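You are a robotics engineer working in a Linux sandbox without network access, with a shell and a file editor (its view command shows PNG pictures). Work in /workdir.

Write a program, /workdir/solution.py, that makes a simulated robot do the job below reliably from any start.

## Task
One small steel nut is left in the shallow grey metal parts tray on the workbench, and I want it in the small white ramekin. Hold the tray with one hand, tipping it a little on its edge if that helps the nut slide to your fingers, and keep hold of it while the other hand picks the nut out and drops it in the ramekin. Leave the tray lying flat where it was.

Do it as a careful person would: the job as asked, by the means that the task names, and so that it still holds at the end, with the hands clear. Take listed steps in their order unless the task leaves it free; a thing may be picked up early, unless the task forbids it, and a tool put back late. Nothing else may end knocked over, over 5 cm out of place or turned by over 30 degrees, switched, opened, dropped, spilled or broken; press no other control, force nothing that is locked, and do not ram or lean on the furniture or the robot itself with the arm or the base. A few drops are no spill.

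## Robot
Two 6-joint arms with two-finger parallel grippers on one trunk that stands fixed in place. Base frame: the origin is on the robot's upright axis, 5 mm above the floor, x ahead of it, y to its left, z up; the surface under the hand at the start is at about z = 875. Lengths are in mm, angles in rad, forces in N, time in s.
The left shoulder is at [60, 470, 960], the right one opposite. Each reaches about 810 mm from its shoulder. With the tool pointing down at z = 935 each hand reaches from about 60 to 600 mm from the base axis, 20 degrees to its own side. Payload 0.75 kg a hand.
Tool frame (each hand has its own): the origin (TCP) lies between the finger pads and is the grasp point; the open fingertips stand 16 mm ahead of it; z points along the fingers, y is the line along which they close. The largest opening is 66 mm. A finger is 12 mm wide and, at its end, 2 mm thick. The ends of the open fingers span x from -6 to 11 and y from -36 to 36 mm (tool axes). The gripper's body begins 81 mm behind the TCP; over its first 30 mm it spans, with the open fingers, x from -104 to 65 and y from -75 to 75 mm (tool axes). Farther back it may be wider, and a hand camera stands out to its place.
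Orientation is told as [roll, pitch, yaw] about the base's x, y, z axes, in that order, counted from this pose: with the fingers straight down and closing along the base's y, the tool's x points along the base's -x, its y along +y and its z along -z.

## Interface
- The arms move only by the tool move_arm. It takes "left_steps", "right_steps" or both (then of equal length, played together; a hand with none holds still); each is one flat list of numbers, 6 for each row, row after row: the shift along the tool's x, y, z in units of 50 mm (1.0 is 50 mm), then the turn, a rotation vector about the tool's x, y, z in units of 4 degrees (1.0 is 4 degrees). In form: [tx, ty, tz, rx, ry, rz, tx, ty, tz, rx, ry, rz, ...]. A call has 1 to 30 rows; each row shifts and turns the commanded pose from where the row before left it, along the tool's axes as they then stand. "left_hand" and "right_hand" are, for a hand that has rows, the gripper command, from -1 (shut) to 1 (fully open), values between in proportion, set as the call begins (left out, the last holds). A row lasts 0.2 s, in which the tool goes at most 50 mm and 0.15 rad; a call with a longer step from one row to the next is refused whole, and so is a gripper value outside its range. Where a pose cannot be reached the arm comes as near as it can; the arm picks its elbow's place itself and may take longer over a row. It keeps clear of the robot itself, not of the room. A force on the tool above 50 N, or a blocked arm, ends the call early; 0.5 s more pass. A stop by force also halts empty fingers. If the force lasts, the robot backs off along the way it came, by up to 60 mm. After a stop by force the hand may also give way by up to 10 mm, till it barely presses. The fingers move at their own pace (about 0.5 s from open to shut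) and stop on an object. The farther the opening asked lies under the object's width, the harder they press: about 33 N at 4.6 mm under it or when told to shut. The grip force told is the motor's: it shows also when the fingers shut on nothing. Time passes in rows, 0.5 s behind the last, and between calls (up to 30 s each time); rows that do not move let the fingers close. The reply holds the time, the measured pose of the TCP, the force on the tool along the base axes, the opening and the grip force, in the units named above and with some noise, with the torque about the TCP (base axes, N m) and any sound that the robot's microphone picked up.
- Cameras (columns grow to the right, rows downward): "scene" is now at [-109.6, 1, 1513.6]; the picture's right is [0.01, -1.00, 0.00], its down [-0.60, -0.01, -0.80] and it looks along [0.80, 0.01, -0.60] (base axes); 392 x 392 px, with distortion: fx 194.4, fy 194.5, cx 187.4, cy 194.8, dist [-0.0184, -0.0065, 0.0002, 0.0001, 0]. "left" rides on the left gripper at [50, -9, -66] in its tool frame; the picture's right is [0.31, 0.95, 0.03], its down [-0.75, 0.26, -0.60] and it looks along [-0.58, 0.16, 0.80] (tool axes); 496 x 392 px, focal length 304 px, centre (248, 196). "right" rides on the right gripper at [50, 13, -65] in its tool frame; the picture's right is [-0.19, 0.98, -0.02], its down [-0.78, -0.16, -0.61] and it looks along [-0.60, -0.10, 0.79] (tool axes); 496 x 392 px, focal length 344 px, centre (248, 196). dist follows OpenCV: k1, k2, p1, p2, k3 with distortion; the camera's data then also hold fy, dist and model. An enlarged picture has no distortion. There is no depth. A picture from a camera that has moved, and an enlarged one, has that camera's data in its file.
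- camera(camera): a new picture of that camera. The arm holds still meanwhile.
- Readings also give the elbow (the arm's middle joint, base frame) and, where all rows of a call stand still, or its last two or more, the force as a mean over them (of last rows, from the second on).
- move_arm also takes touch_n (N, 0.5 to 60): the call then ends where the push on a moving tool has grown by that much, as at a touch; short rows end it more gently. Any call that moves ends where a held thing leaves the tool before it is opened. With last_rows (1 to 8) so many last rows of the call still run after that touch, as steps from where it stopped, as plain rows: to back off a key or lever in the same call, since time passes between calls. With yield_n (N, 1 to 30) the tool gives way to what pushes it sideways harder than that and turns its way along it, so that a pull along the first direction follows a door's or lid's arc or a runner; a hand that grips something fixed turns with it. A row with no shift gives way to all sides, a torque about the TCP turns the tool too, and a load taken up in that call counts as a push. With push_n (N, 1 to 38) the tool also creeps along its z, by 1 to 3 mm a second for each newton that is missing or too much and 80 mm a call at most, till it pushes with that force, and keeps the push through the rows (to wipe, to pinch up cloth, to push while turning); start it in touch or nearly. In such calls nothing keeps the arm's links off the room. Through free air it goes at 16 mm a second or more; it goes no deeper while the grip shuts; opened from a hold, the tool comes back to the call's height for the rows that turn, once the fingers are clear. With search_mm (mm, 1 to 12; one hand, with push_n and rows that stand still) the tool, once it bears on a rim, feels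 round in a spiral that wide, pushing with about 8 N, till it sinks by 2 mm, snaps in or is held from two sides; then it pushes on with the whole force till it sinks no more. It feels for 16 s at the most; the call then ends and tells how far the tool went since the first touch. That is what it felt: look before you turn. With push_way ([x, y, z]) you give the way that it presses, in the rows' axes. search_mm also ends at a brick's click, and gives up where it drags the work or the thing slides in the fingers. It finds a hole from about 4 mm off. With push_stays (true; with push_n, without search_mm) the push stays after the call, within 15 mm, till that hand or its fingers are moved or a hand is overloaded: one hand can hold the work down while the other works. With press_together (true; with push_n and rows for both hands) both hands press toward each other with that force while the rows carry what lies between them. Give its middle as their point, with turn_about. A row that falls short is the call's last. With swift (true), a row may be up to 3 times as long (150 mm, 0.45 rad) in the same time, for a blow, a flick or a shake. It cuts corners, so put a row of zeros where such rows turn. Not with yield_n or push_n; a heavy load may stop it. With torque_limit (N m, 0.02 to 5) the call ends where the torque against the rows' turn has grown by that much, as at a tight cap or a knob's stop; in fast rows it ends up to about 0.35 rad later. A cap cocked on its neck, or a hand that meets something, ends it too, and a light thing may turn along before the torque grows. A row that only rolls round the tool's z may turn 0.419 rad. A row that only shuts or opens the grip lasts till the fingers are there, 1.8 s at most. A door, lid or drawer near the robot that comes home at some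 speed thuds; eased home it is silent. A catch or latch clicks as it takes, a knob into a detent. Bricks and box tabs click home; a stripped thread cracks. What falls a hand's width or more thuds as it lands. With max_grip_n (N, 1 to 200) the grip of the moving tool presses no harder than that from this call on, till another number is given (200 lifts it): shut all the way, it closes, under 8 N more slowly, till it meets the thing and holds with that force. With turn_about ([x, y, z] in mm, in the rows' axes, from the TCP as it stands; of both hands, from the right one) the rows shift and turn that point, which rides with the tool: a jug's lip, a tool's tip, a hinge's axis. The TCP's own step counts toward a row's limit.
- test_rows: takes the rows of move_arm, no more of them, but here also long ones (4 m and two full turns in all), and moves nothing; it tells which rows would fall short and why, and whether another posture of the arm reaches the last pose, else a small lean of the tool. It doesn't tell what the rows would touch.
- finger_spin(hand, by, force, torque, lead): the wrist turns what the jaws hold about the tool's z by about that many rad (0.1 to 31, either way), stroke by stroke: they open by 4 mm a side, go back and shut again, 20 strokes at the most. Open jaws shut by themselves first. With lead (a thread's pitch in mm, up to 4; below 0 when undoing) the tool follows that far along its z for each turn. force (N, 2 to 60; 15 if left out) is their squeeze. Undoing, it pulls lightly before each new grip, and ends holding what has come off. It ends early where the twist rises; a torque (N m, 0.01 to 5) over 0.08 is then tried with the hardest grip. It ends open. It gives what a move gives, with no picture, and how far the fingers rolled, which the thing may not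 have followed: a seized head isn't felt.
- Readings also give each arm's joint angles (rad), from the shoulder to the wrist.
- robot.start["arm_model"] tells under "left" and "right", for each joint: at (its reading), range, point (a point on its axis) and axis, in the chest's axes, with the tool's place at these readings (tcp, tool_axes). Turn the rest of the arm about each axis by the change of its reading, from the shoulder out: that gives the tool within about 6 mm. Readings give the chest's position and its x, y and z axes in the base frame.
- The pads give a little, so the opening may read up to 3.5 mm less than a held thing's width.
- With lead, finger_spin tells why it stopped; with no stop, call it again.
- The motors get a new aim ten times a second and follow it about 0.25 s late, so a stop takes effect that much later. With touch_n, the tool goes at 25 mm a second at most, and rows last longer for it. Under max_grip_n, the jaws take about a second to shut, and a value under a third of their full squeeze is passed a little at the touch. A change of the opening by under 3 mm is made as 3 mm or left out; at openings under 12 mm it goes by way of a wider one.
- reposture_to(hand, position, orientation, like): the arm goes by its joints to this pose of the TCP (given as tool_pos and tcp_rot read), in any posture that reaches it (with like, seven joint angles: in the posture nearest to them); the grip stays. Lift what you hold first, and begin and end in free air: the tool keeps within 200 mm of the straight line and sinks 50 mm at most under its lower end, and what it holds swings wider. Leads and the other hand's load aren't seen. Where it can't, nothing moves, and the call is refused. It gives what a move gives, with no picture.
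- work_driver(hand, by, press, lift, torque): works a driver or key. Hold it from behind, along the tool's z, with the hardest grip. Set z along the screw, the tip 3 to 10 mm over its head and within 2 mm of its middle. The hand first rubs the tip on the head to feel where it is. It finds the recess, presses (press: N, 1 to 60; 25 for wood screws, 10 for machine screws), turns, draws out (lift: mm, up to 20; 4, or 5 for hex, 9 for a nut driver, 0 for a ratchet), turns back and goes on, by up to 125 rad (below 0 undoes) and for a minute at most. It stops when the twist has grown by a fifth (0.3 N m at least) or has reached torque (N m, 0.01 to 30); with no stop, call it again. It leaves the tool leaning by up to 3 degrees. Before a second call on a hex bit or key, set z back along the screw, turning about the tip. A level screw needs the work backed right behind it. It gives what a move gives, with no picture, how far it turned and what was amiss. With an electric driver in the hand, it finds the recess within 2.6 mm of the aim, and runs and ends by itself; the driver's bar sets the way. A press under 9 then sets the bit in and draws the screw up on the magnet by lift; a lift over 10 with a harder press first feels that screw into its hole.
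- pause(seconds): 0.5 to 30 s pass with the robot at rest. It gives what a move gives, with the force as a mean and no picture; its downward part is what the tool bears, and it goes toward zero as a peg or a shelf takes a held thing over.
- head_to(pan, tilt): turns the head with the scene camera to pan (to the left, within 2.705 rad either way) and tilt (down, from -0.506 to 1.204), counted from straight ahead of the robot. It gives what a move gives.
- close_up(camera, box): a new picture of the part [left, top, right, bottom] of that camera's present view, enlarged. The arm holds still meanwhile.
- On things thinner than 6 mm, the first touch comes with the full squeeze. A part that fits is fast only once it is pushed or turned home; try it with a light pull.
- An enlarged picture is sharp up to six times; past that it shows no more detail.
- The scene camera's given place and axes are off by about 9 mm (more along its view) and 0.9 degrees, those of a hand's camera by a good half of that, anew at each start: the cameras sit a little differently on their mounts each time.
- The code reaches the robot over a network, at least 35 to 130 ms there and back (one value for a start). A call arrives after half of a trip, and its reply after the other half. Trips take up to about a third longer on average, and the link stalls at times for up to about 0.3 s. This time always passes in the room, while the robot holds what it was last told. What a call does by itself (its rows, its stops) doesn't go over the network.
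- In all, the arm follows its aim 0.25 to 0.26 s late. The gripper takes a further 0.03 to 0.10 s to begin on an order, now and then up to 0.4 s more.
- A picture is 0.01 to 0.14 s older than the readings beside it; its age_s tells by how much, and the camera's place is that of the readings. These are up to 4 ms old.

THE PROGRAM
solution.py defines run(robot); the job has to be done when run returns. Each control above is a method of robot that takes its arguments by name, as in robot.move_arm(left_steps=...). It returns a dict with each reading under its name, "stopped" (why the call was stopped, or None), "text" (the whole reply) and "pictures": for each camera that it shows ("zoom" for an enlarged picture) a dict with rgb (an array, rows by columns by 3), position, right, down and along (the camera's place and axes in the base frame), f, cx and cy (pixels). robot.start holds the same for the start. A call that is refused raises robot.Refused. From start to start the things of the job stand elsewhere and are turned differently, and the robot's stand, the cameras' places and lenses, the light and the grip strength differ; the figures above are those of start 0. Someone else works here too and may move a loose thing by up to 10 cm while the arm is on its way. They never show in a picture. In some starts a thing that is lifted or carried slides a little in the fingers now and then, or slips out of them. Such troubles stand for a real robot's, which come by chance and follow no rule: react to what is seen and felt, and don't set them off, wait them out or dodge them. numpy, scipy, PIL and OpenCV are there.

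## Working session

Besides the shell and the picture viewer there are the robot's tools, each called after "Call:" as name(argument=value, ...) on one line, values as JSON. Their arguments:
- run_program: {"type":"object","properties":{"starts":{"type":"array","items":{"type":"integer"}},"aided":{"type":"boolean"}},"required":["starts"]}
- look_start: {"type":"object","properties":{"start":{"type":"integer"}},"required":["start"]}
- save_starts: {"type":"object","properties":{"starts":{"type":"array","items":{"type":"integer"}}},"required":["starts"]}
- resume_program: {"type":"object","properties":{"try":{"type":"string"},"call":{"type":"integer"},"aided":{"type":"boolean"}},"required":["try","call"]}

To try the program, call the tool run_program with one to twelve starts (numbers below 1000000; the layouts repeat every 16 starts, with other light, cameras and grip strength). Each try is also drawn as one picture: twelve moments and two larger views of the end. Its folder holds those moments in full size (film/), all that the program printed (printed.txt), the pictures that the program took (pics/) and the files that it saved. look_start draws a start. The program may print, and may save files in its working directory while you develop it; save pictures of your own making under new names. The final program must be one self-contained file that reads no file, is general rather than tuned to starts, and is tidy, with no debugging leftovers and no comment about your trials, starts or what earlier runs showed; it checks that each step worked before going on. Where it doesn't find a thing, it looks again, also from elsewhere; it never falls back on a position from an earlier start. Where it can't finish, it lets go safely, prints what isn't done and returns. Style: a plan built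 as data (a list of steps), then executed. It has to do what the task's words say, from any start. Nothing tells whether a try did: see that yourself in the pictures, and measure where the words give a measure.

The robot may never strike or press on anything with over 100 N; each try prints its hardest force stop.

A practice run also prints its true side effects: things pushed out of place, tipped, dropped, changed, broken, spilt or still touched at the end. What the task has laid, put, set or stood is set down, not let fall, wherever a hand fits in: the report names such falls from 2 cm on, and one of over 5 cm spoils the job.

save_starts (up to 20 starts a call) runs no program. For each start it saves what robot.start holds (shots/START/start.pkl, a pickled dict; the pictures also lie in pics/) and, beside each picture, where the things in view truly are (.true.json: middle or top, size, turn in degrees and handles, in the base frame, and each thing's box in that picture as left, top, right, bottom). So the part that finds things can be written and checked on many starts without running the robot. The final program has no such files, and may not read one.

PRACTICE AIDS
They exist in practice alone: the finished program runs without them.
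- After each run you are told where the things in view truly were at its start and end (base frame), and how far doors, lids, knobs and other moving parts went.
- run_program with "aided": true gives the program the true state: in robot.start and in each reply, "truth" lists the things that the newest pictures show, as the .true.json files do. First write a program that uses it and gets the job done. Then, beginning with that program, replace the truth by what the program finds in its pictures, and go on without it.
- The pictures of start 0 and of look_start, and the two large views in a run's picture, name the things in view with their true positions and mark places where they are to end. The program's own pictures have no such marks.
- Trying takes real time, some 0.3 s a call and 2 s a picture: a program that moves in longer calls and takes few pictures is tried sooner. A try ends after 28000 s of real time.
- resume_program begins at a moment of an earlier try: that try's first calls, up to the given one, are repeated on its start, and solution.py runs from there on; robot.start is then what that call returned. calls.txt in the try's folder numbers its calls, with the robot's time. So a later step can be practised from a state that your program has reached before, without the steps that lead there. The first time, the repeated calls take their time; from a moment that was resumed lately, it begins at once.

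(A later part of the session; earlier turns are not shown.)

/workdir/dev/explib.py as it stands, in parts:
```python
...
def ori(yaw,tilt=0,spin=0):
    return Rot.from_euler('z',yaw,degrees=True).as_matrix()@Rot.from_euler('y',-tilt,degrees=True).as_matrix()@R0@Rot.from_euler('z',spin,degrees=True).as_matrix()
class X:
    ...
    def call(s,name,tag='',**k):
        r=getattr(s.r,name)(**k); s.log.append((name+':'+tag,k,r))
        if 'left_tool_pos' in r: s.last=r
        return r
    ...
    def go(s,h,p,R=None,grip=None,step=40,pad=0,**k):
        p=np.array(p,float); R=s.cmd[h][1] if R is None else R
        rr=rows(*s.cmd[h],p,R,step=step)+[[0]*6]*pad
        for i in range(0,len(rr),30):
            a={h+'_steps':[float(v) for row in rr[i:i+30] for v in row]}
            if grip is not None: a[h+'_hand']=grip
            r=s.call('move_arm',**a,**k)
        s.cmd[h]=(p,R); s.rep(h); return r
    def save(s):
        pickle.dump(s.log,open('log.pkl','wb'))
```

View /workdir/m.png

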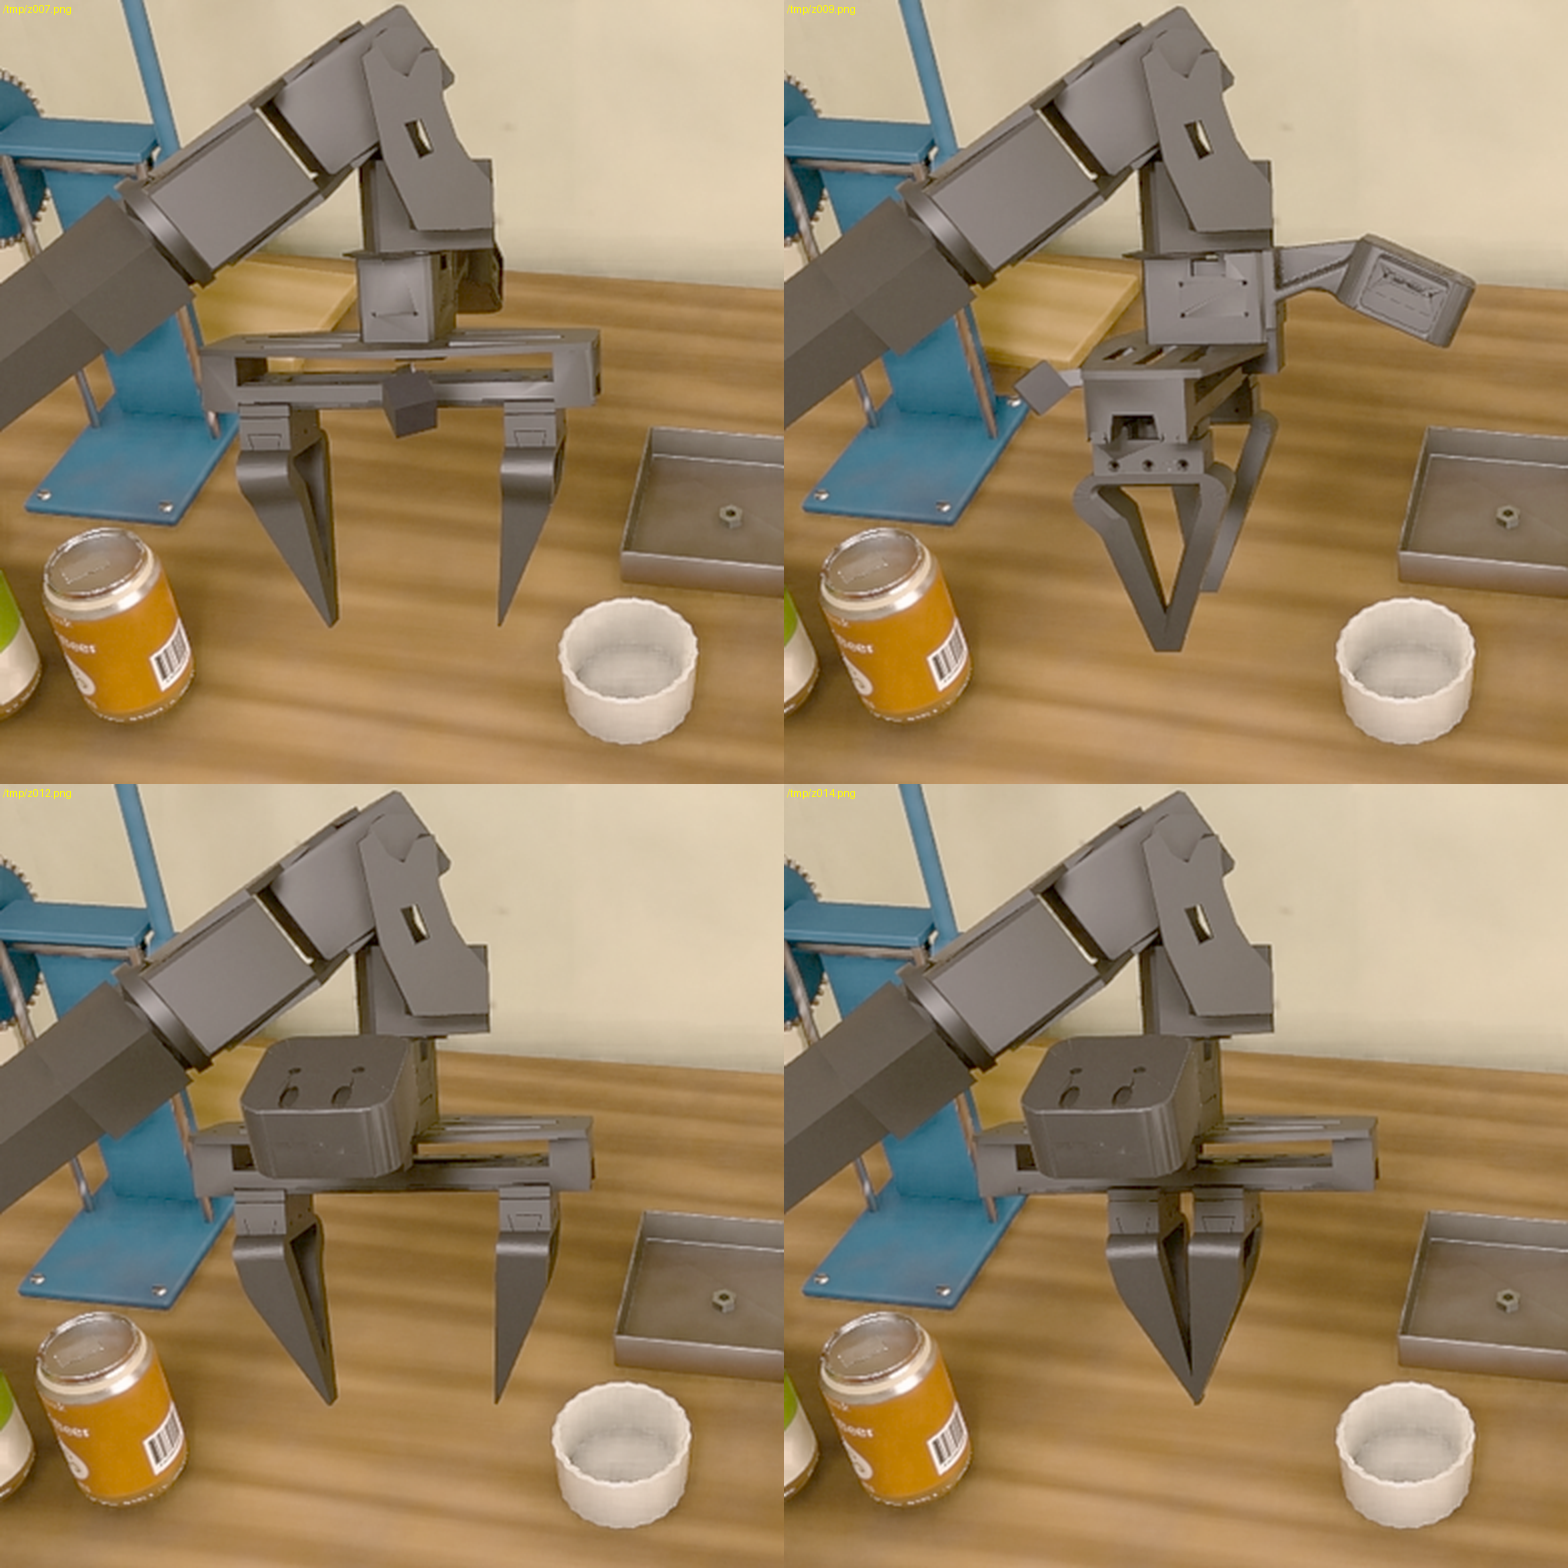

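View /workdir/m2.png

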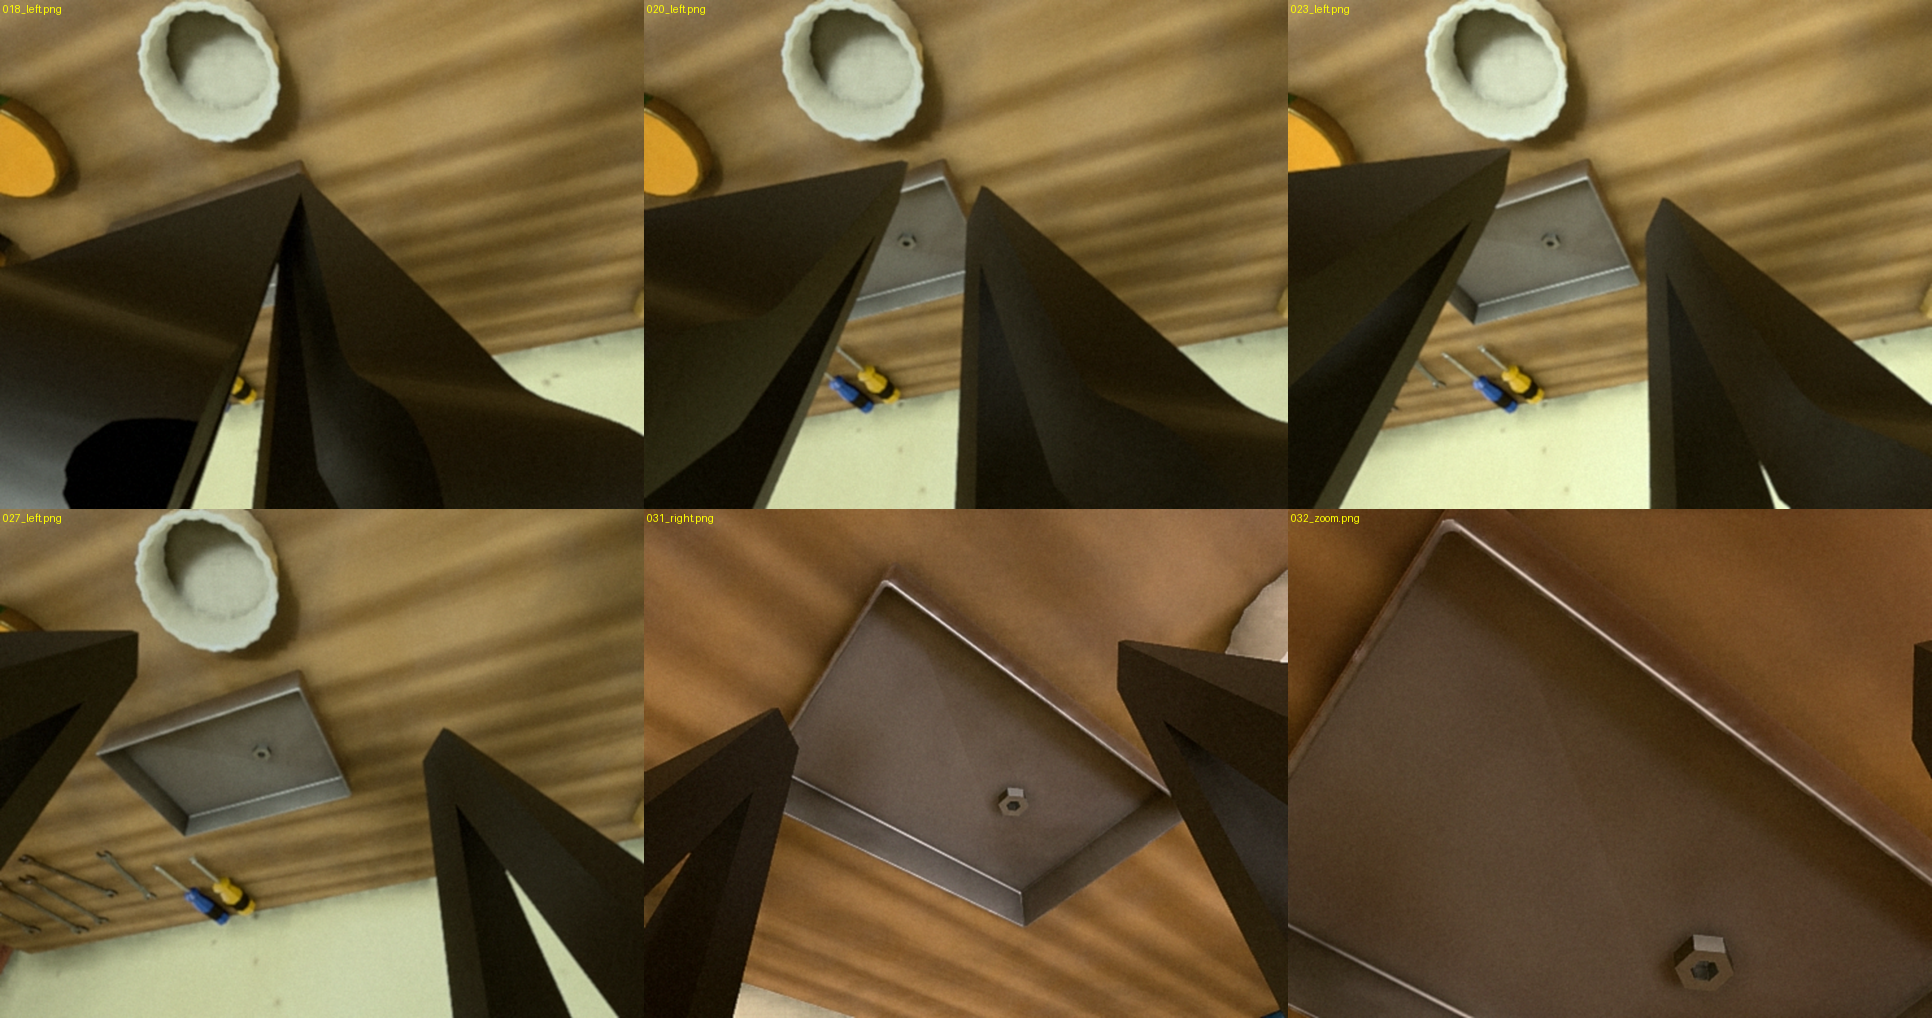

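```bash
cd /workdir && cat >> dev/explib.py <<'E'
def proj(c,P):
    d=P-c['position']; z=d@c['along']
    return c['cx']+c['f']*(d@c['right'])/z, c['cy']+c['f']*(d@c['down'])/z
SH={'left':np.array([60,470,960.]),'right':np.array([60,-470,960.])}
def polar(h,az,r,z): return np.array([60+r*np.cos(np.radians(az)),SH[h][1]+r*np.sin(np.radians(az)),z])
def azim(h,p): return np.degrees(np.arctan2(p[1]-SH[h][1],p[0]-60))
def park(x,h):
    a=azim(h,x.cmd[h][0]); b=-55 if h=='left' else 55
    x.go(h,polar(h,a,300,1350),ori(a,55))
    n=int(abs(b-a)//30)+1
    for t in np.linspace(a,b,n+1)[1:]: x.go(h,polar(h,t,300,1350),ori(t,55))
def thing(r,n):
    T=r['truth']; T=T['things'] if isinstance(T,dict) else T
    for t in T:
        if t['name']==n: return t
def zoom(x,sc,P,half,tag):
    u,v=proj(sc,np.array(P,float)); k=half*sc['f']/((P-sc['position'])@sc['along'])
    return x.call('close_up',tag,camera='scene',box=[int(u-k),int(v-k),int(u+k),int(v+k)])
def wdist(h,p,R): return np.linalg.norm(p-200*R[:,2]-SH[h])
E
cat dev/explib.py > solution.py; cat >> solution.py <<'E'
def run(robot):
    x=X(robot)
    try:
        park(x,'right'); park(x,'left')
        r=x.call('head_to',pan=0.0,tilt=0.8)
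        r=x.call('camera','scene',camera='scene'); sc=r['pictures']['scene']
        tray=thing(r,'bolt tray'); ram=thing(r,'ramekin')
        c=np.array(tray['centre']); rc=np.array(ram['centre'])
        zoom(x,sc,np.array([480,0,880.]),480,'wide')
        zoom(x,sc,c,160,'tray'); zoom(x,sc,rc,150,'ram')
        x.call('camera','park',camera='left'); x.call('camera','park',camera='right')
        ty=tray['yaw']+90
        T=Rot.from_euler('z',ty,degrees=True).as_matrix()
        def hover(h,aim,az,lean,back,tag,up=0,grip=1):
            R=ori(az,lean); p=aim-R[:,2]*back+[0,0,up]
            d=SH[h]-p; d[2]=0; d/=np.linalg.norm(d)
            while wdist(h,p,R)>585: p=p+d*3
            x.go(h,p,R,grip=grip,pad=2); x.call('camera',tag,camera=h)
        g=c+T@[-70,-60,15]
        hover('right',c,40,15,160,'tray',up=0)
        hover('right',g,90+ty,20,110,'wall')
        hover('right',g,90+ty,20,70,'wall')
        hover('right',g,90+ty,20,40,'wall')
        hover('right',g,90+ty,20,110,'wall')
        hover('right',c,40,15,200,'tray')
        park(x,'right')
        n=c+T@[0,30,-8]
        hover('left',n,-40,25,200,'nut')
        hover('left',n,-40,25,140,'nut')
        hover('left',n,-40,25,90,'nut')
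        hover('left',n,-40,25,90,'nut',grip=0.1)
        zoom(x,sc,c,160,'tray+hand')
        hover('left',rc,-45,15,140,'ram')
        hover('left',rc,-45,15,80,'ram',grip=-0.5)
    finally: x.save()
E
```

```text
(no output)
```

Call:
run_program(starts=[1,2,5,8,10,12], aided=true)

```text
start 1: the program ran to its end; ended at 36 s after 38 calls; force stops 0; side effects: none; picture: runs/004_start1/film.png
truly, at the start (base frame, mm): bolt tray middle [530.0, 27.0, 896.0], turned -89.0 degrees; ramekin middle [424.0, 186.0, 902.0], turned -169.0 degrees; tin of beeswax middle [342.0, -88.0, 891.0], turned -91.0 degrees; boot brush middle [378.0, -239.0, 901.0], turned -49.0 degrees; empty ginger beer can middle [399.0, 359.0, 938.0], turned -66.0 degrees; empty lemonade can middle [302.0, 481.0, 938.0], turned -73.0 degrees; rubber boot middle [468.0, -454.0, 1067.0], turned -77.0 degrees; can crusher ram middle [525.0, 529.0, 1058.0], slid to -0.0 (shut 0.0, open 122.0); can crusher lever middle [571.0, 495.0, 1244.0], turned to -0.0 degrees (shut 0.0, open 115.0); empty tonic can middle [356.0, 572.0, 938.0], turned -94.0 degrees
truly, at the end (base frame, mm): bolt tray middle [530.0, 27.0, 896.0], turned -89.0 degrees; steel nut middle [529.0, 57.0, 888.0], turned -89.0 degrees; ramekin middle [424.0, 186.0, 902.0], turned -169.0 degrees; empty ginger beer can middle [399.0, 359.0, 938.0], turned -66.0 degrees; empty lemonade can middle [302.0, 481.0, 938.0], turned -73.0 degrees; tin of beeswax middle [342.0, -88.0, 891.0], turned -91.0 degrees; can crusher ram middle [525.0, 529.0, 1058.0], slid to -0.0 (shut 0.0, open 122.0); empty tonic can middle [356.0, 572.0, 938.0], turned -94.0 degrees; can crusher lever middle [571.0, 495.0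, 1244.0], turned to -0.0 degrees (shut 0.0, open 115.0)
truly, parts that move: can crusher ram slides from 0 (shut) to 122 (open) mm: -0 at the start, -0 to -0 on the way, -0 at the end; can crusher lever turns from 0 (shut) to 115 (open) degrees: -0 at the start, -0 to -0 on the way, -0 at the end
 right t 2.8 p [ 205.7 -206.2 1344. ] err [-1.1  2.2 -6. ] [-0.9  0.6 -0.3] F [-2.7, 1.7, -8.8] M [-0.37, 0.12, -0.06] w 65.9 0.1 None
 right t 3.6 p [ 231.1 -223.8 1347.1] err [-1.   0.5 -2.9] [-0.2  0.5  0.1] F [-2.5, 0.4, -12.7] M [0.19, -0.18, -0.06] w 65.9 0.1 None
 left t 6.3 p [ 255.8  242.4 1347.3] err [ 1.6  1.1 -2.7] [0.4 0.5 0.2] F [4.0, -7.1, 11.9] M [0.33, 0.25, 0.07] w 65.9 0.0 None
 left t 7.1 p [ 234.1  225.6 1347.5] err [ 2.   1.3 -2.5] [0.4 0.5 0.2] F [4.2, -5.0, 11.6] M [0.12, 0.14, -0.13] w 65.9 0.1 None
 right t 12.2 p [ 442.   -57.7 1054.3] err [-1.1  1.2  3.8] [0.3 0.1 0.4] F [-20.3, -20.3, -12.1] M [0.25, -0.11, 0.06] w 65.9 0.0 None
 right t 14.7 p [ 460.   -73.3 1016.3] err [-1.7 -1.5  1.9] [ 0.3  0.  -0. ] F [-20.5, -15.5, -8.7] M [0.12, -0.34, -0.12] w 65.9 0.0 None
 right t 16.0 p [462.5 -59.8 983.4] err [ 1.  -1.6  6.6] [ 0.6 -0.3 -0.4] F [5.3, 3.7, 7.1] M [-0.3, 0.26, 0.07] w 65.9 0.1 None
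 right t 17.3 p [463.3 -50.3 955.7] err [ 2.  -2.4  7.1] [ 0.6 -0.3 -0.4] F [6.3, 3.2, 7.3] M [-0.35, 0.2, 0.05] w 65.9 0.0 None
 right t 18.8 p [463.4 -72.3 995.1] err [  1.7  -0.5 -19.3] [-1.1  1.7  0.1] F [-3.7, -2.6, -9.1] M [0.12, -0.36, -0.08] w 65.9 0.0 None
 right t 21.4 p [ 427.9  -77.9 1078.7] err [  2.9  -1.3 -10.5] [-0.9  1.2 -0.1] F [-7.0, -8.9, -11.8] M [0.33, -0.18, 0.07] w 65.9 0.0 None
 right t 23.9 p [ 265.4 -250.4 1346.7] err [ 1.3 -0.3 -3.3] [-0.3  0.7 -0.3] F [-1.9, 1.5, -11.2] M [0.22, -0.23, -0.07] w 65.9 0.1 None
 right t 24.9 p [ 233.2 -227.3 1350.8] err [ 1.1 -3.   0.8] [ 0.2 -0.1 -0.6] F [4.9, 4.5, 15.5] M [-0.35, 0.2, -0.02] w 65.9 0.0 None
 left t 27.9 p [ 461.7  111.3 1071.8] err [-3.  -0.   2.5] [-0.1 -0.  -0.2] F [-17.6, 15.1, -10.4] M [-0.31, -0.19, -0.04] w 65.9 0.0 None
 left t 29.4 p [ 482.1   93.2 1024.4] err [-2.1 -1.8  9.5] [-0.5 -0.4 -0. ] F [2.0, -1.3, 7.1] M [0.17, 0.33, -0.05] w 65.9 0.0 None
 left t 30.9 p [496.5  79.5 972.7] err [-3.8 -1.9  3.1] [ 0.   0.1 -0. ] F [-10.8, 10.6, 0.0] M [0.17, 0.33, 0.0] w 65.9 0.2 None
 left t 32.4 p [497.6  78.4 972.7] err [-2.7 -3.   3.1] [-0.2 -0.2 -0. ] F [-13.1, 10.8, -2.6] M [-0.17, -0.24, 0.0] w 35.8 0.0 None
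 left t 34.6 p [ 402.8  209.5 1026.8] err [  4.4  -2.1 -10.4] [0.3 1.  0.1] F [14.8, -10.9, 3.0] M [-0.08, -0.34, 0.04] w 65.9 0.0 None
 left t 36.1 p [410.5 203.2 985.3] err [1.1 2.6 6. ] [-0.5 -0.5  0.2] F [1.0, -1.2, 7.4] M [0.33, 0.19, -0.01] w 16.3 0.1 None

start 2: the program ran to its end; ended at 37 s after 38 calls; force stops 0; side effects: none; picture: runs/004_start2/film.png
truly, at the start (base frame, mm): bolt tray middle [534.0, 28.0, 893.0], turned -92.0 degrees; steel nut middle [535.0, 58.0, 885.0], turned -92.0 degrees; ramekin middle [358.0, 154.0, 899.0], turned -42.0 degrees; tin of beeswax middle [342.0, -100.0, 888.0], turned -85.0 degrees; empty ginger beer can middle [307.0, 369.0, 935.0], turned -40.0 degrees; boot brush middle [352.0, -249.0, 898.0], turned -41.0 degrees; rubber boot middle [406.0, -406.0, 1064.0], turned -127.0 degrees; empty lemonade can middle [386.0, 537.0, 935.0], turned -116.0 degrees; can crusher ram middle [554.0, 529.0, 1055.0], slid to -0.0 (shut 0.0, open 122.0)
truly, at the end (base frame, mm): bolt tray middle [534.0, 28.0, 893.0], turned -92.0 degrees; steel nut middle [535.0, 58.0, 885.0], turned -92.0 degrees; ramekin middle [358.0, 154.0, 899.0], turned -42.0 degrees; empty ginger beer can middle [307.0, 369.0, 935.0], turned -40.0 degrees; tin of beeswax middle [342.0, -100.0, 888.0], turned -85.0 degrees; empty lemonade can middle [386.0, 537.0, 935.0], turned -116.0 degrees; boot brush middle [352.0, -249.0, 898.0], turned -41.0 degrees; can crusher ram middle [554.0, 529.0, 1055.0], slid to -0.0 (shut 0.0, open 122.0); rubber boot middle [406.0, -406.0, 1064.0], turned -127.0 degrees
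truly, parts that move: can crusher ram slides from 0 (shut) to 122 (open) mm: -0 at the start, -0 to -0 on the way, -0 at the end; can crusher lever turns from 0 (shut) to 115 (open) degrees: -0 at the start, -0 to -0 on the way, -0 at the end
 right t 2.8 p [ 206.8 -209.9 1344.3] err [-1.1 -0.9 -5.7] [-0.8  0.5 -0.4] F [-2.8, 2.5, -5.8] M [-0.42, 0.2, -0.11] w 65.9 0.1 None
 right t 3.6 p [ 230.2 -225.4 1347.1] err [-1.9 -1.1 -2.9] [-0.1  0.4  0.3] F [-1.7, 0.8, -10.2] M [0.29, -0.26, -0.09] w 65.9 0.1 None
 left t 6.3 p [ 253.1  240.  1343.8] err [ 1.1  0.5 -6.2] [1.2 1.  0.3] F [0.4, -1.0, -6.9] M [0.31, 0.18, 0.06] w 65.9 0.0 None
 left t 7.1 p [ 234.2  225.4 1347.6] err [ 2.1  1.1 -2.4] [0.3 0.2 0.3] F [4.1, -3.7, 10.0] M [0.29, 0.2, 0.05] w 65.9 0.1 None
 right t 12.3 p [ 444.5  -59.  1050.1] err [-0.3  0.9  2.6] [0.5 0.2 0.3] F [-17.4, -19.5, -12.2] M [0.38, -0.21, 0.08] w 65.9 0.0 None
 right t 14.8 p [ 460.   -68.  1014.9] err [-0.6 -0.9  3.5] [ 0.1  0.2 -0.5] F [-20.3, -15.8, -8.9] M [0.17, -0.41, -0.17] w 65.9 0.0 None
 right t 16.2 p [460.7 -55.9 982.4] err [-0.4 -2.5  8.6] [ 0.3 -0.  -0.6] F [4.6, 3.0, 7.2] M [-0.37, 0.26, 0.09] w 65.9 0.1 None
 right t 17.5 p [461.2 -43.5 953.6] err [-0.3 -0.3  8. ] [ 0.5 -0.1 -0.1] F [4.6, 2.5, 6.4] M [-0.39, 0.23, 0.05] w 65.9 0.0 None
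 right t 19.1 p [460.7 -65.4 992.4] err [  0.1   1.7 -19. ] [-1.   1.8  0.3] F [-1.6, 0.4, -7.9] M [0.23, -0.39, -0.12] w 65.9 0.0 None
 right t 21.6 p [ 431.2  -74.1 1076.5] err [ 2.4  1.3 -9.7] [-0.5  0.9  0. ] F [-6.5, -8.3, -9.9] M [0.44, -0.23, 0.08] w 65.9 0.0 None
 right t 24.2 p [ 265.8 -250.7 1347.2] err [ 1.   0.1 -2.8] [ 0.   0.6 -0.3] F [-1.5, 2.9, -8.7] M [0.28, -0.32, -0.14] w 65.9 0.0 None
 right t 25.3 p [ 231.6 -225.6 1348.5] err [-0.5 -1.3 -1.5] [-0.2  0.3 -0.4] F [2.6, 0.3, -2.5] M [0.11, -0.02, 0.1] w 65.9 0.1 None
 left t 28.3 p [ 467.1  113.  1069.4] err [-3.2  0.7  3.1] [-0.2  0.2 -0.4] F [-16.0, 14.2, -9.4] M [-0.23, -0.21, -0.05] w 65.9 0.0 None
 left t 29.8 p [ 488.    95.2 1017.5] err [-1.7 -0.8  5.6] [-0.5 -0.2 -0.4] F [1.9, -1.1, 6.2] M [0.2, 0.31, -0.03] w 65.9 0.0 None
 left t 31.4 p [502.6  83.  967.4] err [-3.3  0.6  0.8] [ 0.1  0.5 -0.3] F [-16.0, 13.8, -3.0] M [0.21, 0.29, -0.03] w 65.9 0.0 None
 left t 32.9 p [503.   82.4 968.4] err [-2.9 -0.   1.8] [-0.1  0.5 -0.1] F [-16.0, 14.4, -3.7] M [-0.02, 0.05, -0.04] w 36.0 0.0 None
 left t 35.3 p [ 334.1  178.2 1027.6] err [ 1.7 -1.4 -6.6] [0.4 0.4 0. ] F [10.4, -10.4, 1.3] M [-0.27, -0.15, -0.04] w 65.9 0.1 None
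 left t 36.9 p [343.7 167.5 983.8] err [ 0.3 -1.1  7.5] [-0.7 -0.3  0. ] F [0.4, -0.6, 6.8] M [0.22, 0.26, 0.02] w 16.1 0.1 None

start 5: the program ran to its end; ended at 36 s after 38 calls; force stops 0; side effects: none; picture: runs/004_start5/film.png
truly, at the start (base frame, mm): bolt tray middle [489.0, 9.0, 891.0], turned -90.0 degrees; steel nut middle [489.0, 39.0, 883.0], turned -90.0 degrees; ramekin middle [418.0, 208.0, 897.0], turned -168.0 degrees; empty ginger beer can middle [340.0, 343.0, 934.0], turned -124.0 degrees; tin of beeswax middle [330.0, -112.0, 886.0], turned -52.0 degrees; boot brush middle [342.0, -242.0, 896.0], turned -59.0 degrees; empty lemonade can middle [261.0, 451.0, 934.0], turned -132.0 degrees; can crusher ram middle [496.0, 510.0, 1054.0], slid to -0.0 (shut 0.0, open 122.0); can crusher lever middle [542.0, 475.0, 1239.0], turned to -0.0 degrees (shut 0.0, open 115.0); empty tonic can middle [356.0, 558.0, 934.0], turned -65.0 degrees; rubber boot middle [366.0, -479.0, 1062.0], turned -63.0 degrees
truly, at the end (base frame, mm): bolt tray middle [489.0, 9.0, 891.0], turned -90.0 degrees; steel nut middle [489.0, 39.0, 883.0], turned -90.0 degrees; ramekin middle [418.0, 208.0, 897.0], turned -168.0 degrees; empty ginger beer can middle [340.0, 343.0, 934.0], turned -124.0 degrees; empty lemonade can middle [261.0, 451.0, 934.0], turned -132.0 degrees; can crusher ram middle [496.0, 510.0, 1054.0], slid to -0.0 (shut 0.0, open 122.0); empty tonic can middle [356.0, 558.0, 934.0], turned -65.0 degrees; tin of beeswax middle [330.0, -112.0, 886.0], turned -52.0 degrees; cheese board middle [683.0, 452.0, 885.0], turned -100.0 degrees; can crusher lever middle [542.0, 475.0, 1239.0], turned to -0.0 degrees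 (shut 0.0, open 115.0); rubber boot middle [366.0, -479.0, 1062.0], turned -63.0 degrees
truly, parts that move: can crusher ram slides from 0 (shut) to 122 (open) mm: -0 at the start, -0 to -0 on the way, -0 at the end; can crusher lever turns from 0 (shut) to 115 (open) degrees: -0 at the start, -0 to -0 on the way, -0 at the end
 right t 2.9 p [ 203.  -209.3 1346.5] err [-1.  -2.5 -3.5] [-0.4  0.5 -0.1] F [-2.4, 1.8, -6.7] M [-0.41, 0.16, -0.03] w 66.0 0.1 None
 right t 3.7 p [ 231.2 -227.5 1347.8] err [-0.9 -3.2 -2.2] [-0.   0.5  0.4] F [0.5, 1.7, 1.3] M [-0.37, 0.29, 0.05] w 66.0 0.1 None
 left t 6.3 p [ 257.8  241.5 1341.8] err [ 1.4 -1.7 -8.2] [ 0.7  0.8 -0. ] F [-1.2, -2.5, -5.9] M [0.38, 0.25, 0.06] w 66.0 0.0 None
 left t 7.1 p [ 236.   225.8 1345.3] err [ 3.9  1.5 -4.7] [0.5 0.3 0.4] F [1.9, 0.0, -8.5] M [-0.15, -0.15, 0.09] w 66.0 0.1 None
 right t 12.0 p [ 428.4  -44.7 1045.2] err [-3.1  2.2 -0.3] [0.2 0.1 0.3] F [-19.1, -21.8, -12.3] M [0.37, -0.2, 0.07] w 66.0 0.1 None
 right t 14.5 p [420.9 -86.8 998. ] err [  1.9   1.8 -11.4] [-0.5  1.  -0. ] F [15.0, 12.4, 1.2] M [0.19, -0.4, -0.12] w 66.0 0.0 None
 right t 15.8 p [422.6 -77.8 979. ] err [ 3.6 -2.9  7.2] [ 0.6 -0.2 -0.2] F [5.1, 2.7, 6.2] M [-0.32, 0.28, 0.12] w 66.0 0.1 None
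 right t 17.1 p [421.5 -67.4 950.4] err [ 2.5 -2.7  6.8] [ 0.6 -0.2 -0. ] F [3.7, 3.2, 6.0] M [-0.3, 0.27, 0.05] w 66.0 0.0 None
 right t 18.6 p [415.9 -87.7 995. ] err [ -3.1   0.9 -14.4] [-0.9  1.8  0.4] F [-2.6, -2.0, -8.9] M [0.32, -0.26, -0.08] w 66.0 0.1 None
 right t 21.1 p [ 413.7  -64.7 1085.7] err [-2.1 -2.   1.5] [0.5 0.2 0.1] F [-16.8, -21.0, -14.2] M [0.36, -0.23, 0.09] w 66.0 0.1 None
 right t 23.6 p [ 258.2 -244.7 1344.1] err [ 0.8 -0.6 -5.9] [-0.1  0.6  0.2] F [-1.1, 1.5, -10.4] M [0.23, -0.27, -0.03] w 66.0 0.0 None
 right t 24.4 p [ 233.  -227.9 1346.4] err [ 0.9 -3.6 -3.6] [ 0.1  0.5 -0.4] F [2.6, 2.2, 1.9] M [-0.05, 0.1, 0.06] w 66.0 0.2 None
 left t 27.4 p [ 423.    94.1 1068.5] err [-1.3  0.8  4.2] [ 0.   0.  -0.3] F [-12.8, 12.3, -7.8] M [-0.29, -0.14, -0.02] w 66.0 0.1 None
 left t 28.9 p [ 443.3   76.  1018.2] err [-0.4 -1.   8.3] [-0.3 -0.2 -0.2] F [2.0, -2.9, 6.0] M [0.26, 0.42, 0.01] w 66.0 0.0 None
 left t 30.4 p [457.7  63.1 970.1] err [-2.2 -0.3  5.5] [ 0.3  0.3 -0.2] F [-9.2, 7.6, -0.2] M [0.26, 0.39, 0.03] w 66.0 0.0 None
 left t 31.9 p [458.2  63.  969.8] err [-1.7 -0.4  5.2] [ 0.1  0.3 -0.3] F [-9.2, 8.3, 0.5] M [0.36, 0.32, 0.02] w 36.0 0.1 None
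 left t 34.1 p [ 396.8  232.  1025.2] err [ 4.4 -1.6 -7. ] [0.2 0.6 0.1] F [11.2, -7.7, 1.3] M [-0.33, -0.3, 0.08] w 66.0 0.1 None
 left t 35.7 p [402.8 225.  980.9] err [-0.6  2.4  6.6] [-0.5 -0.7  0.2] F [2.0, -0.6, 6.0] M [0.26, 0.38, -0.04] w 17.1 0.0 None

start 8: the program ran to its end; ended at 37 s after 38 calls; force stops 0; side effects: none; picture: runs/004_start8/film.png
truly, at the start (base frame, mm): bolt tray middle [518.0, -26.0, 896.0], turned -91.0 degrees; steel nut middle [519.0, 4.0, 888.0], turned -91.0 degrees; ramekin middle [314.0, 53.0, 902.0], turned -9.0 degrees; tin of beeswax middle [336.0, -149.0, 891.0], turned -127.0 degrees; empty ginger beer can middle [294.0, 319.0, 938.0], turned -90.0 degrees; boot brush middle [322.0, -278.0, 901.0], turned -104.0 degrees; empty lemonade can middle [359.0, 456.0, 938.0], turned -94.0 degrees; rubber boot middle [374.0, -503.0, 1067.0], turned -92.0 degrees; can crusher ram middle [535.0, 475.0, 1058.0], slid to -0.0 (shut 0.0, open 122.0)
truly, at the end (base frame, mm): bolt tray middle [518.0, -26.0, 896.0], turned -91.0 degrees; steel nut middle [519.0, 4.0, 888.0], turned -91.0 degrees; ramekin middle [314.0, 53.0, 902.0], turned -9.0 degrees; tin of beeswax middle [336.0, -149.0, 891.0], turned -127.0 degrees; empty ginger beer can middle [294.0, 319.0, 938.0], turned -90.0 degrees; boot brush middle [322.0, -278.0, 901.0], turned -104.0 degrees; empty lemonade can middle [359.0, 456.0, 938.0], turned -94.0 degrees
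truly, parts that move: can crusher ram slides from 0 (shut) to 122 (open) mm: -0 at the start, -0 to -0 on the way, -0 at the end; can crusher lever turns from 0 (shut) to 115 (open) degrees: -0 at the start, -0 to -0 on the way, -0 at the end
 right t 2.8 p [ 210.8 -210.  1343.7] err [-0.3  0.9 -6.3] [-1.1  0.6 -0.5] F [-0.9, 1.3, -7.7] M [-0.32, 0.15, -0.12] w 65.9 0.0 None
 right t 3.8 p [ 232.5 -225.  1346.9] err [ 0.4 -0.7 -3.1] [-0.5  0.5  0. ] F [2.9, 2.2, -0.5] M [-0.18, 0.18, 0.08] w 65.9 0.0 None
 left t 6.7 p [ 212.8  210.6 1342.6] err [ 0.8 -0.8 -7.4] [1.1 0.8 0.3] F [-1.4, -1.8, -7.4] M [0.44, 0.22, 0.05] w 65.9 0.2 None
 left t 7.5 p [ 232.9  223.5 1343.8] err [ 0.8 -0.8 -6.2] [ 0.9  0.7 -0.4] F [-1.8, -2.0, -8.5] M [0.3, 0.19, 0.03] w 65.9 0.0 None
 right t 12.6 p [ 457.8  -79.1 1052.7] err [-2.8 -1.3  2.2] [0.1 0.3 0.3] F [-19.0, -19.2, -11.4] M [0.27, -0.23, 0.02] w 65.9 0.1 None
 right t 15.1 p [ 449.2 -121.3 1001.5] err [  2.9   1.1 -12.9] [-0.7  1.3 -0.1] F [16.8, 14.8, 2.9] M [0.07, -0.28, -0.14] w 65.9 0.1 None
 right t 16.5 p [ 447.3 -111.8  983.7] err [ 0.8 -3.1  6.9] [ 0.4 -0.1 -0.2] F [4.7, 3.4, 6.8] M [-0.31, 0.24, 0.08] w 65.9 0.0 None
 right t 17.8 p [ 447.4 -101.2  955.4] err [ 0.7 -2.8  6.8] [ 0.5 -0.2 -0.3] F [3.5, 1.7, 6.9] M [-0.28, 0.22, 0.1] w 65.9 0.1 None
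 right t 19.3 p [ 445.6 -122.4  995.4] err [ -0.7  -0.  -19. ] [-0.9  2.   0.2] F [-1.6, -0.5, -8.3] M [0.29, -0.21, -0.08] w 65.9 0.0 None
 right t 21.8 p [ 443.1  -94.9 1090.6] err [-1.  -2.   1.4] [0.2 0.2 0.2] F [-18.1, -19.2, -13.8] M [0.31, -0.14, 0.11] w 65.9 0.0 None
 right t 24.4 p [ 276.2 -259.1 1346.2] err [ 2.1  0.7 -3.8] [-0.3  0.8 -0.2] F [1.4, -1.4, -9.9] M [0.32, -0.18, 0.08] w 65.9 0.1 None
 right t 25.4 p [ 232.9 -226.8 1347.8] err [ 0.8 -2.5 -2.2] [-0.6  0.4 -0.4] F [1.3, -0.5, -8.6] M [0.18, -0.05, 0.09] w 65.9 0.1 None
 left t 28.4 p [ 450.1   56.5 1071.5] err [-3.7 -1.8  2.2] [-0.1 -0.  -0.7] F [-18.4, 18.9, -12.1] M [-0.37, -0.23, -0.06] w 65.9 0.0 None
 left t 29.9 p [ 470.    40.4 1020.5] err [-3.2 -1.6  5.6] [-0.4 -0.3 -0.4] F [3.5, -5.6, 8.9] M [0.31, 0.37, -0.04] w 65.9 0.1 None
 left t 31.5 p [485.3  28.9 968.9] err [-4.1  0.5 -0.7] [ 0.2  0.4 -0.3] F [-18.2, 18.3, -4.0] M [0.31, 0.37, 0.05] w 65.9 0.0 None
 left t 33.0 p [486.2  28.3 970.1] err [-3.2 -0.1  0.5] [ 0.   0.2 -0.3] F [-20.2, 20.8, -6.4] M [-0.24, -0.26, 0.03] w 36.0 0.1 None
 left t 35.4 p [ 289.8   76.4 1026.9] err [  1.4  -2.2 -10.3] [ 0.9  0.6 -0. ] F [9.8, -16.7, 3.8] M [-0.41, -0.12, -0.08] w 65.9 0.0 None
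 left t 37.0 p [296.7  67.3 985.7] err [-2.7 -0.3  6.4] [-0.8 -0.1 -0.3] F [0.4, -2.7, 5.9] M [0.4, 0.23, 0.03] w 16.9 0.2 None

start 10: the program ran to its end; ended at 44 s after 41 calls; force stops 0; side effects: none; picture: runs/004_start10/film.png
truly, at the start (base frame, mm): bolt tray middle [562.0, -51.0, 890.0], turned -85.0 degrees; ramekin middle [350.0, 150.0, 896.0], turned -7.0 degrees; empty ginger beer can middle [401.0, 245.0, 932.0], turned -43.0 degrees; empty lemonade can middle [353.0, 337.0, 932.0], turned -49.0 degrees; rubber boot middle [544.0, -501.0, 1061.0], turned -123.0 degrees; can crusher ram middle [519.0, 449.0, 1052.0], slid to -0.0 (shut 0.0, open 122.0); boot brush middle [425.0, -326.0, 895.0], turned -94.0 degrees; can crusher lever middle [568.0, 418.0, 1238.0], turned to -0.0 degrees (shut 0.0, open 115.0)
truly, at the end (base frame, mm): bolt tray middle [562.0, -51.0, 890.0], turned -85.0 degrees; steel nut middle [559.0, -21.0, 882.0], turned -85.0 degrees; ramekin middle [350.0, 150.0, 896.0], turned -7.0 degrees; empty ginger beer can middle [401.0, 245.0, 932.0], turned -43.0 degrees; empty lemonade can middle [353.0, 337.0, 932.0], turned -49.0 degrees; can crusher ram middle [519.0, 449.0, 1052.0], slid to -0.0 (shut 0.0, open 122.0); empty tonic can middle [359.0, 524.0, 932.0], turned -68.0 degrees; tin of beeswax middle [443.0, -215.0, 885.0], turned -107.0 degrees; can crusher lever middle [568.0, 418.0, 1238.0], turned to -0.0 degrees (shut 0.0, open 115.0)
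truly, parts that move: can crusher ram slides from 0 (shut) to 122 (open) mm: -0 at the start, -0 to -0 on the way, -0 at the end; can crusher lever turns from 0 (shut) to 115 (open) degrees: -0 at the start, -0 to -0 on the way, -0 at the end
.4 -2.3] [-0.7  0.2 -0.3] F [0.0, -3.2, 2.8] M [0.02, 0.3, 0.04] w 65.9 0.1 None
 right t 7.1 p [ 312.8 -313.5 1346.8] err [-3.5  0.6 -3.2] [-0.9  0.1 -0.3] F [-3.3, -3.1, -8.0] M [-0.12, 0.16, -0.08] w 65.9 0.1 None
 right t 8.6 p [ 230.1 -221.7 1345. ] err [-2.   2.6 -5. ] [-1.3 -0.3 -0.2] F [-1.3, -1.9, -4.1] M [-0.39, 0.17, -0.09] w 65.9 0.1 None
 left t 11.5 p [ 211.5  209.7 1343.4] err [ 0.1 -1.3 -6.6] [1.  0.4 0.3] F [-0.7, -3.6, -4.1] M [0.33, 0.13, 0.09] w 65.9 0.1 None
 left t 12.3 p [ 232.1  223.1 1345. ] err [ 0.  -1.2 -5. ] [ 0.5  0.5 -0.1] F [0.9, -4.3, -2.9] M [-0.01, -0.09, 0.1] w 65.9 0.0 None
 right t 17.5 p [ 490.9 -107.9 1036. ] err [-2.5  0.5 -8.5] [-1.2  0.3  0.3] F [-20.9, -17.0, -10.7] M [0.31, -0.16, 0.03] w 65.9 0.1 None
 right t 20.2 p [ 500.6 -154.3  997.5] err [ -0.2   0.1 -10.9] [-1.3  0.3 -0. ] F [2.3, 2.2, 0.3] M [0.05, -0.36, -0.12] w 65.9 0.1 None
 right t 21.6 p [ 500.  -145.   968.7] err [ 0.4 -4.3 -2.1] [-1.1 -0.3 -0.3] F [3.4, 1.6, 6.4] M [-0.29, 0.26, 0.09] w 65.9 0.0 None
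 right t 22.9 p [ 499.6 -134.1  939.1] err [ 0.9 -3.6 -3.5] [-1.  -0.2 -0.3] F [3.0, 2.2, 6.3] M [-0.31, 0.25, 0.13] w 65.9 0.1 None
 right t 24.5 p [ 499.  -154.   981.6] err [ -1.8   0.4 -26.8] [-2.   2.   0.2] F [-1.8, 0.3, -8.7] M [0.24, -0.27, -0.12] w 65.9 0.1 None
 right t 27.3 p [ 476.5 -123.  1075.6] err [ 0.2 -0.3 -7.6] [-1.3  0.2  0.3] F [-13.9, -12.9, -10.7] M [0.2, -0.19, 0.04] w 65.9 0.0 None
 right t 30.1 p [ 292.9 -270.7 1340.6] err [ 2.5  7.1 -9.4] [-1.7  0.8 -0.1] F [2.0, -1.2, -8.9] M [0.27, -0.21, 0.11] w 65.9 0.0 None
 right t 31.3 p [ 232.2 -220.9 1342.1] err [ 0.1  3.4 -7.9] [-1.7  0.1 -0.3] F [0.6, -2.2, -8.6] M [0.2, -0.28, -0.01] w 65.9 0.1 None
 left t 34.5 p [ 478.1   48.4 1064.9] err [-1.7  0.3  1.6] [-0.3  0.1 -0.3] F [-21.1, 20.4, -12.4] M [-0.21, -0.23, -0.03] w 65.9 0.1 None
 left t 36.1 p [ 497.5   31.2 1015.1] err [-1.7 -0.6  6.2] [-0.4 -0.1 -0.3] F [-3.0, 3.1, 4.2] M [0.25, 0.26, -0.01] w 65.9 0.1 None
 left t 37.6 p [511.   20.1 965.4] err [-2.2 -0.1  1.8] [-0.   0.3 -0.3] F [-12.2, 10.7, -1.2] M [0.28, 0.23, 0.03] w 65.9 0.2 None
 left t 39.2 p [511.6  19.7 965.8] err [-1.6 -0.5  2.2] [-0.3  0.   0.1] F [-4.0, 2.1, 3.3] M [0.16, 0.28, 0.0] w 36.0 0.0 None
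 left t 42.1 p [ 327.1  174.3 1023.9] err [ 2.7 -1.3 -7.3] [0.2 0.7 0.4] F [10.6, -11.9, 2.1] M [-0.15, -0.28, 0.03] w 65.9 0.0 None
 left t 43.6 p [335.9 164.  979.3] err [ 0.5 -0.6  6. ] [-0.8 -0.3  0.3] F [1.9, -0.4, 6.7] M [0.23, 0.29, 0.0] w 16.9 0.0 None

start 12: the program ran to its end; ended at 39 s after 41 calls; force stops 0; side effects: none; picture: runs/004_start12/film.png
truly, at the start (base frame, mm): bolt tray middle [560.0, -46.0, 901.0], turned -94.0 degrees; steel nut middle [562.0, -16.0, 894.0], turned -94.0 degrees; ramekin middle [425.0, 178.0, 907.0], turned -135.0 degrees; empty ginger beer can middle [397.0, 280.0, 944.0], turned -89.0 degrees; rubber boot middle [448.0, -500.0, 1072.0], turned -138.0 degrees; medium jar of damson jam middle [597.0, -819.0, 1196.0], turned -78.0 degrees; tin of baked beans middle [596.0, -817.0, 877.0], turned -79.0 degrees; tin of beeswax middle [366.0, -174.0, 896.0], turned -98.0 degrees; tin of baked beans middle [591.0, -911.0, 877.0], turned -102.0 degrees; empty lemonade can middle [417.0, 461.0, 944.0], turned -118.0 degrees; sixteen millimetre spanner middle [713.0, -587.0, 889.0], turned -117.0 degrees; tin of sweetcorn middle [698.0, -830.0, 877.0], turned -116.0 degrees
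truly, at the end (base frame, mm): bolt tray middle [560.0, -46.0, 901.0], turned -94.0 degrees; steel nut middle [562.0, -16.0, 894.0], turned -94.0 degrees; ramekin middle [425.0, 178.0, 907.0], turned -135.0 degrees; empty ginger beer can middle [397.0, 280.0, 944.0], turned -89.0 degrees; empty lemonade can middle [417.0, 461.0, 944.0], turned -118.0 degrees; can crusher ram middle [601.0, 454.0, 1064.0], slid to -0.0 (shut 0.0, open 122.0); empty tonic can middle [377.0, 564.0, 944.0], turned -73.0 degrees; tin of beeswax middle [366.0, -174.0, 896.0], turned -98.0 degrees; can crusher lever middle [644.0, 416.0, 1249.0], turned to -0.0 degrees (shut 0.0, open 115.0)
truly, parts that move: can crusher ram slides from 0 (shut) to 122 (open) mm: -0 at the start, -0 to -0 on the way, -0 at the end; can crusher lever turns from 0 (shut) to 115 (open) degrees: -0 at the start, -0 to -0 on the way, -0 at the end
-0.7  0.  -0.4] F [-6.6, -2.0, -18.4] M [-0.01, -0.31, -0.07] w 65.9 0.0 None
 right t 6.4 p [ 311.7 -312.4 1348. ] err [-3.7  0.2 -2. ] [-1.  -0.2 -0.6] F [-3.3, -3.7, -6.1] M [-0.23, 0.37, 0.01] w 65.9 0.1 None
 right t 7.8 p [ 229.4 -223.9 1345.9] err [-2.7  0.4 -4.1] [-1.2 -0.3 -0.6] F [-1.7, -5.2, -9.3] M [-0.36, 0.23, 0.0] w 65.9 0.2 None
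 left t 10.7 p [ 212.1  209.8 1342.9] err [ 0.4 -1.4 -7.1] [ 0.9  0.3 -0. ] F [-0.6, -4.3, -2.0] M [0.4, 0.22, 0.05] w 65.9 0.1 None
 left t 11.4 p [ 232.3  223.5 1345.4] err [ 0.2 -0.8 -4.6] [ 0.5  0.2 -0.1] F [-0.7, -1.8, -5.3] M [0.05, 0.0, 0.04] w 65.9 0.1 None
 right t 16.0 p [ 485.5 -106.4 1049. ] err [-1.6  1.2 -6.5] [-1.2  0.   0.3] F [-24.7, -19.5, -14.9] M [0.31, -0.23, 0.05] w 65.9 0.1 None
 right t 18.4 p [ 486.2 -136.8  998. ] err [  2.8   1.7 -21.4] [-2.   1.3 -0. ] F [18.9, 12.8, 2.0] M [0.09, -0.43, -0.16] w 65.9 0.0 None
 right t 19.6 p [ 487.4 -128.7  980.2] err [ 3.1 -3.8 -1.6] [-1.1 -0.2 -0.2] F [5.9, 3.1, 7.0] M [-0.32, 0.3, 0.09] w 65.9 0.2 None
 right t 20.8 p [ 487.7 -118.4  952.5] err [ 2.7 -3.8 -1.1] [-0.9 -0.3 -0.1] F [4.7, 3.1, 6.5] M [-0.33, 0.28, 0.09] w 65.9 0.1 None
 right t 22.2 p [ 483.3 -138.2  990.3] err [ -0.1   0.3 -29.1] [-2.4  2.2  0.3] F [-2.9, -1.4, -9.6] M [0.32, -0.26, -0.09] w 65.9 0.1 None
 right t 24.7 p [ 467.1 -124.2 1088.5] err [-0.6 -0.3 -5.7] [-1.2 -0.   0. ] F [-22.6, -19.6, -17.4] M [0.34, -0.24, 0.06] w 65.9 0.0 None
 right t 27.1 p [ 292.1 -266.1 1339.1] err [  3.4   9.8 -10.9] [-2.3  0.9 -0.1] F [2.4, 0.1, -9.7] M [0.27, -0.24, 0.06] w 65.9 0.2 None
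 right t 28.0 p [ 232.1 -217.1 1342.4] err [ 0.   7.2 -7.6] [-2.  -0.1 -0.4] F [2.0, 0.9, 1.3] M [-0.37, 0.28, 0.06] w 65.9 0.0 None
 left t 31.2 p [ 475.4   56.  1076.7] err [-2.7 -1.2  2.4] [-0.1  0.2 -0.3] F [-20.3, 20.3, -13.2] M [-0.31, -0.23, -0.06] w 65.9 0.0 None
 left t 32.6 p [ 496.5   38.7 1023. ] err [-3.1 -0.1  3.1] [ 0.2  0.4 -0.2] F [-13.9, 13.0, -3.5] M [0.31, 0.31, 0.01] w 65.9 0.0 None
 left t 34.1 p [511.5  27.  976.5] err [-2.1 -0.2  1.9] [ 0.2  0.5 -0.1] F [-19.8, 18.7, -4.3] M [0.32, 0.3, -0.01] w 65.9 0.0 None
 left t 35.5 p [513.3  25.9 976.7] err [-0.3 -1.3  2.1] [-0.   0.2 -0.1] F [7.4, -8.0, 7.1] M [0.35, 0.28, 0.03] w 35.9 0.0 None
 left t 37.7 p [ 402.3  199.9 1034. ] err [ 2.9 -3.7 -8.2] [ 0.2  0.8 -0.2] F [14.0, -12.8, 3.5] M [-0.17, -0.37, 0.04] w 65.9 0.1 None
 left t 39.1 p [411.9 192.8 991.6] err [1.5 0.2 7.3] [-0.9 -0.5  0.1] F [2.5, -1.0, 6.2] M [0.34, 0.3, 0.0] w 16.6 0.0 None
```

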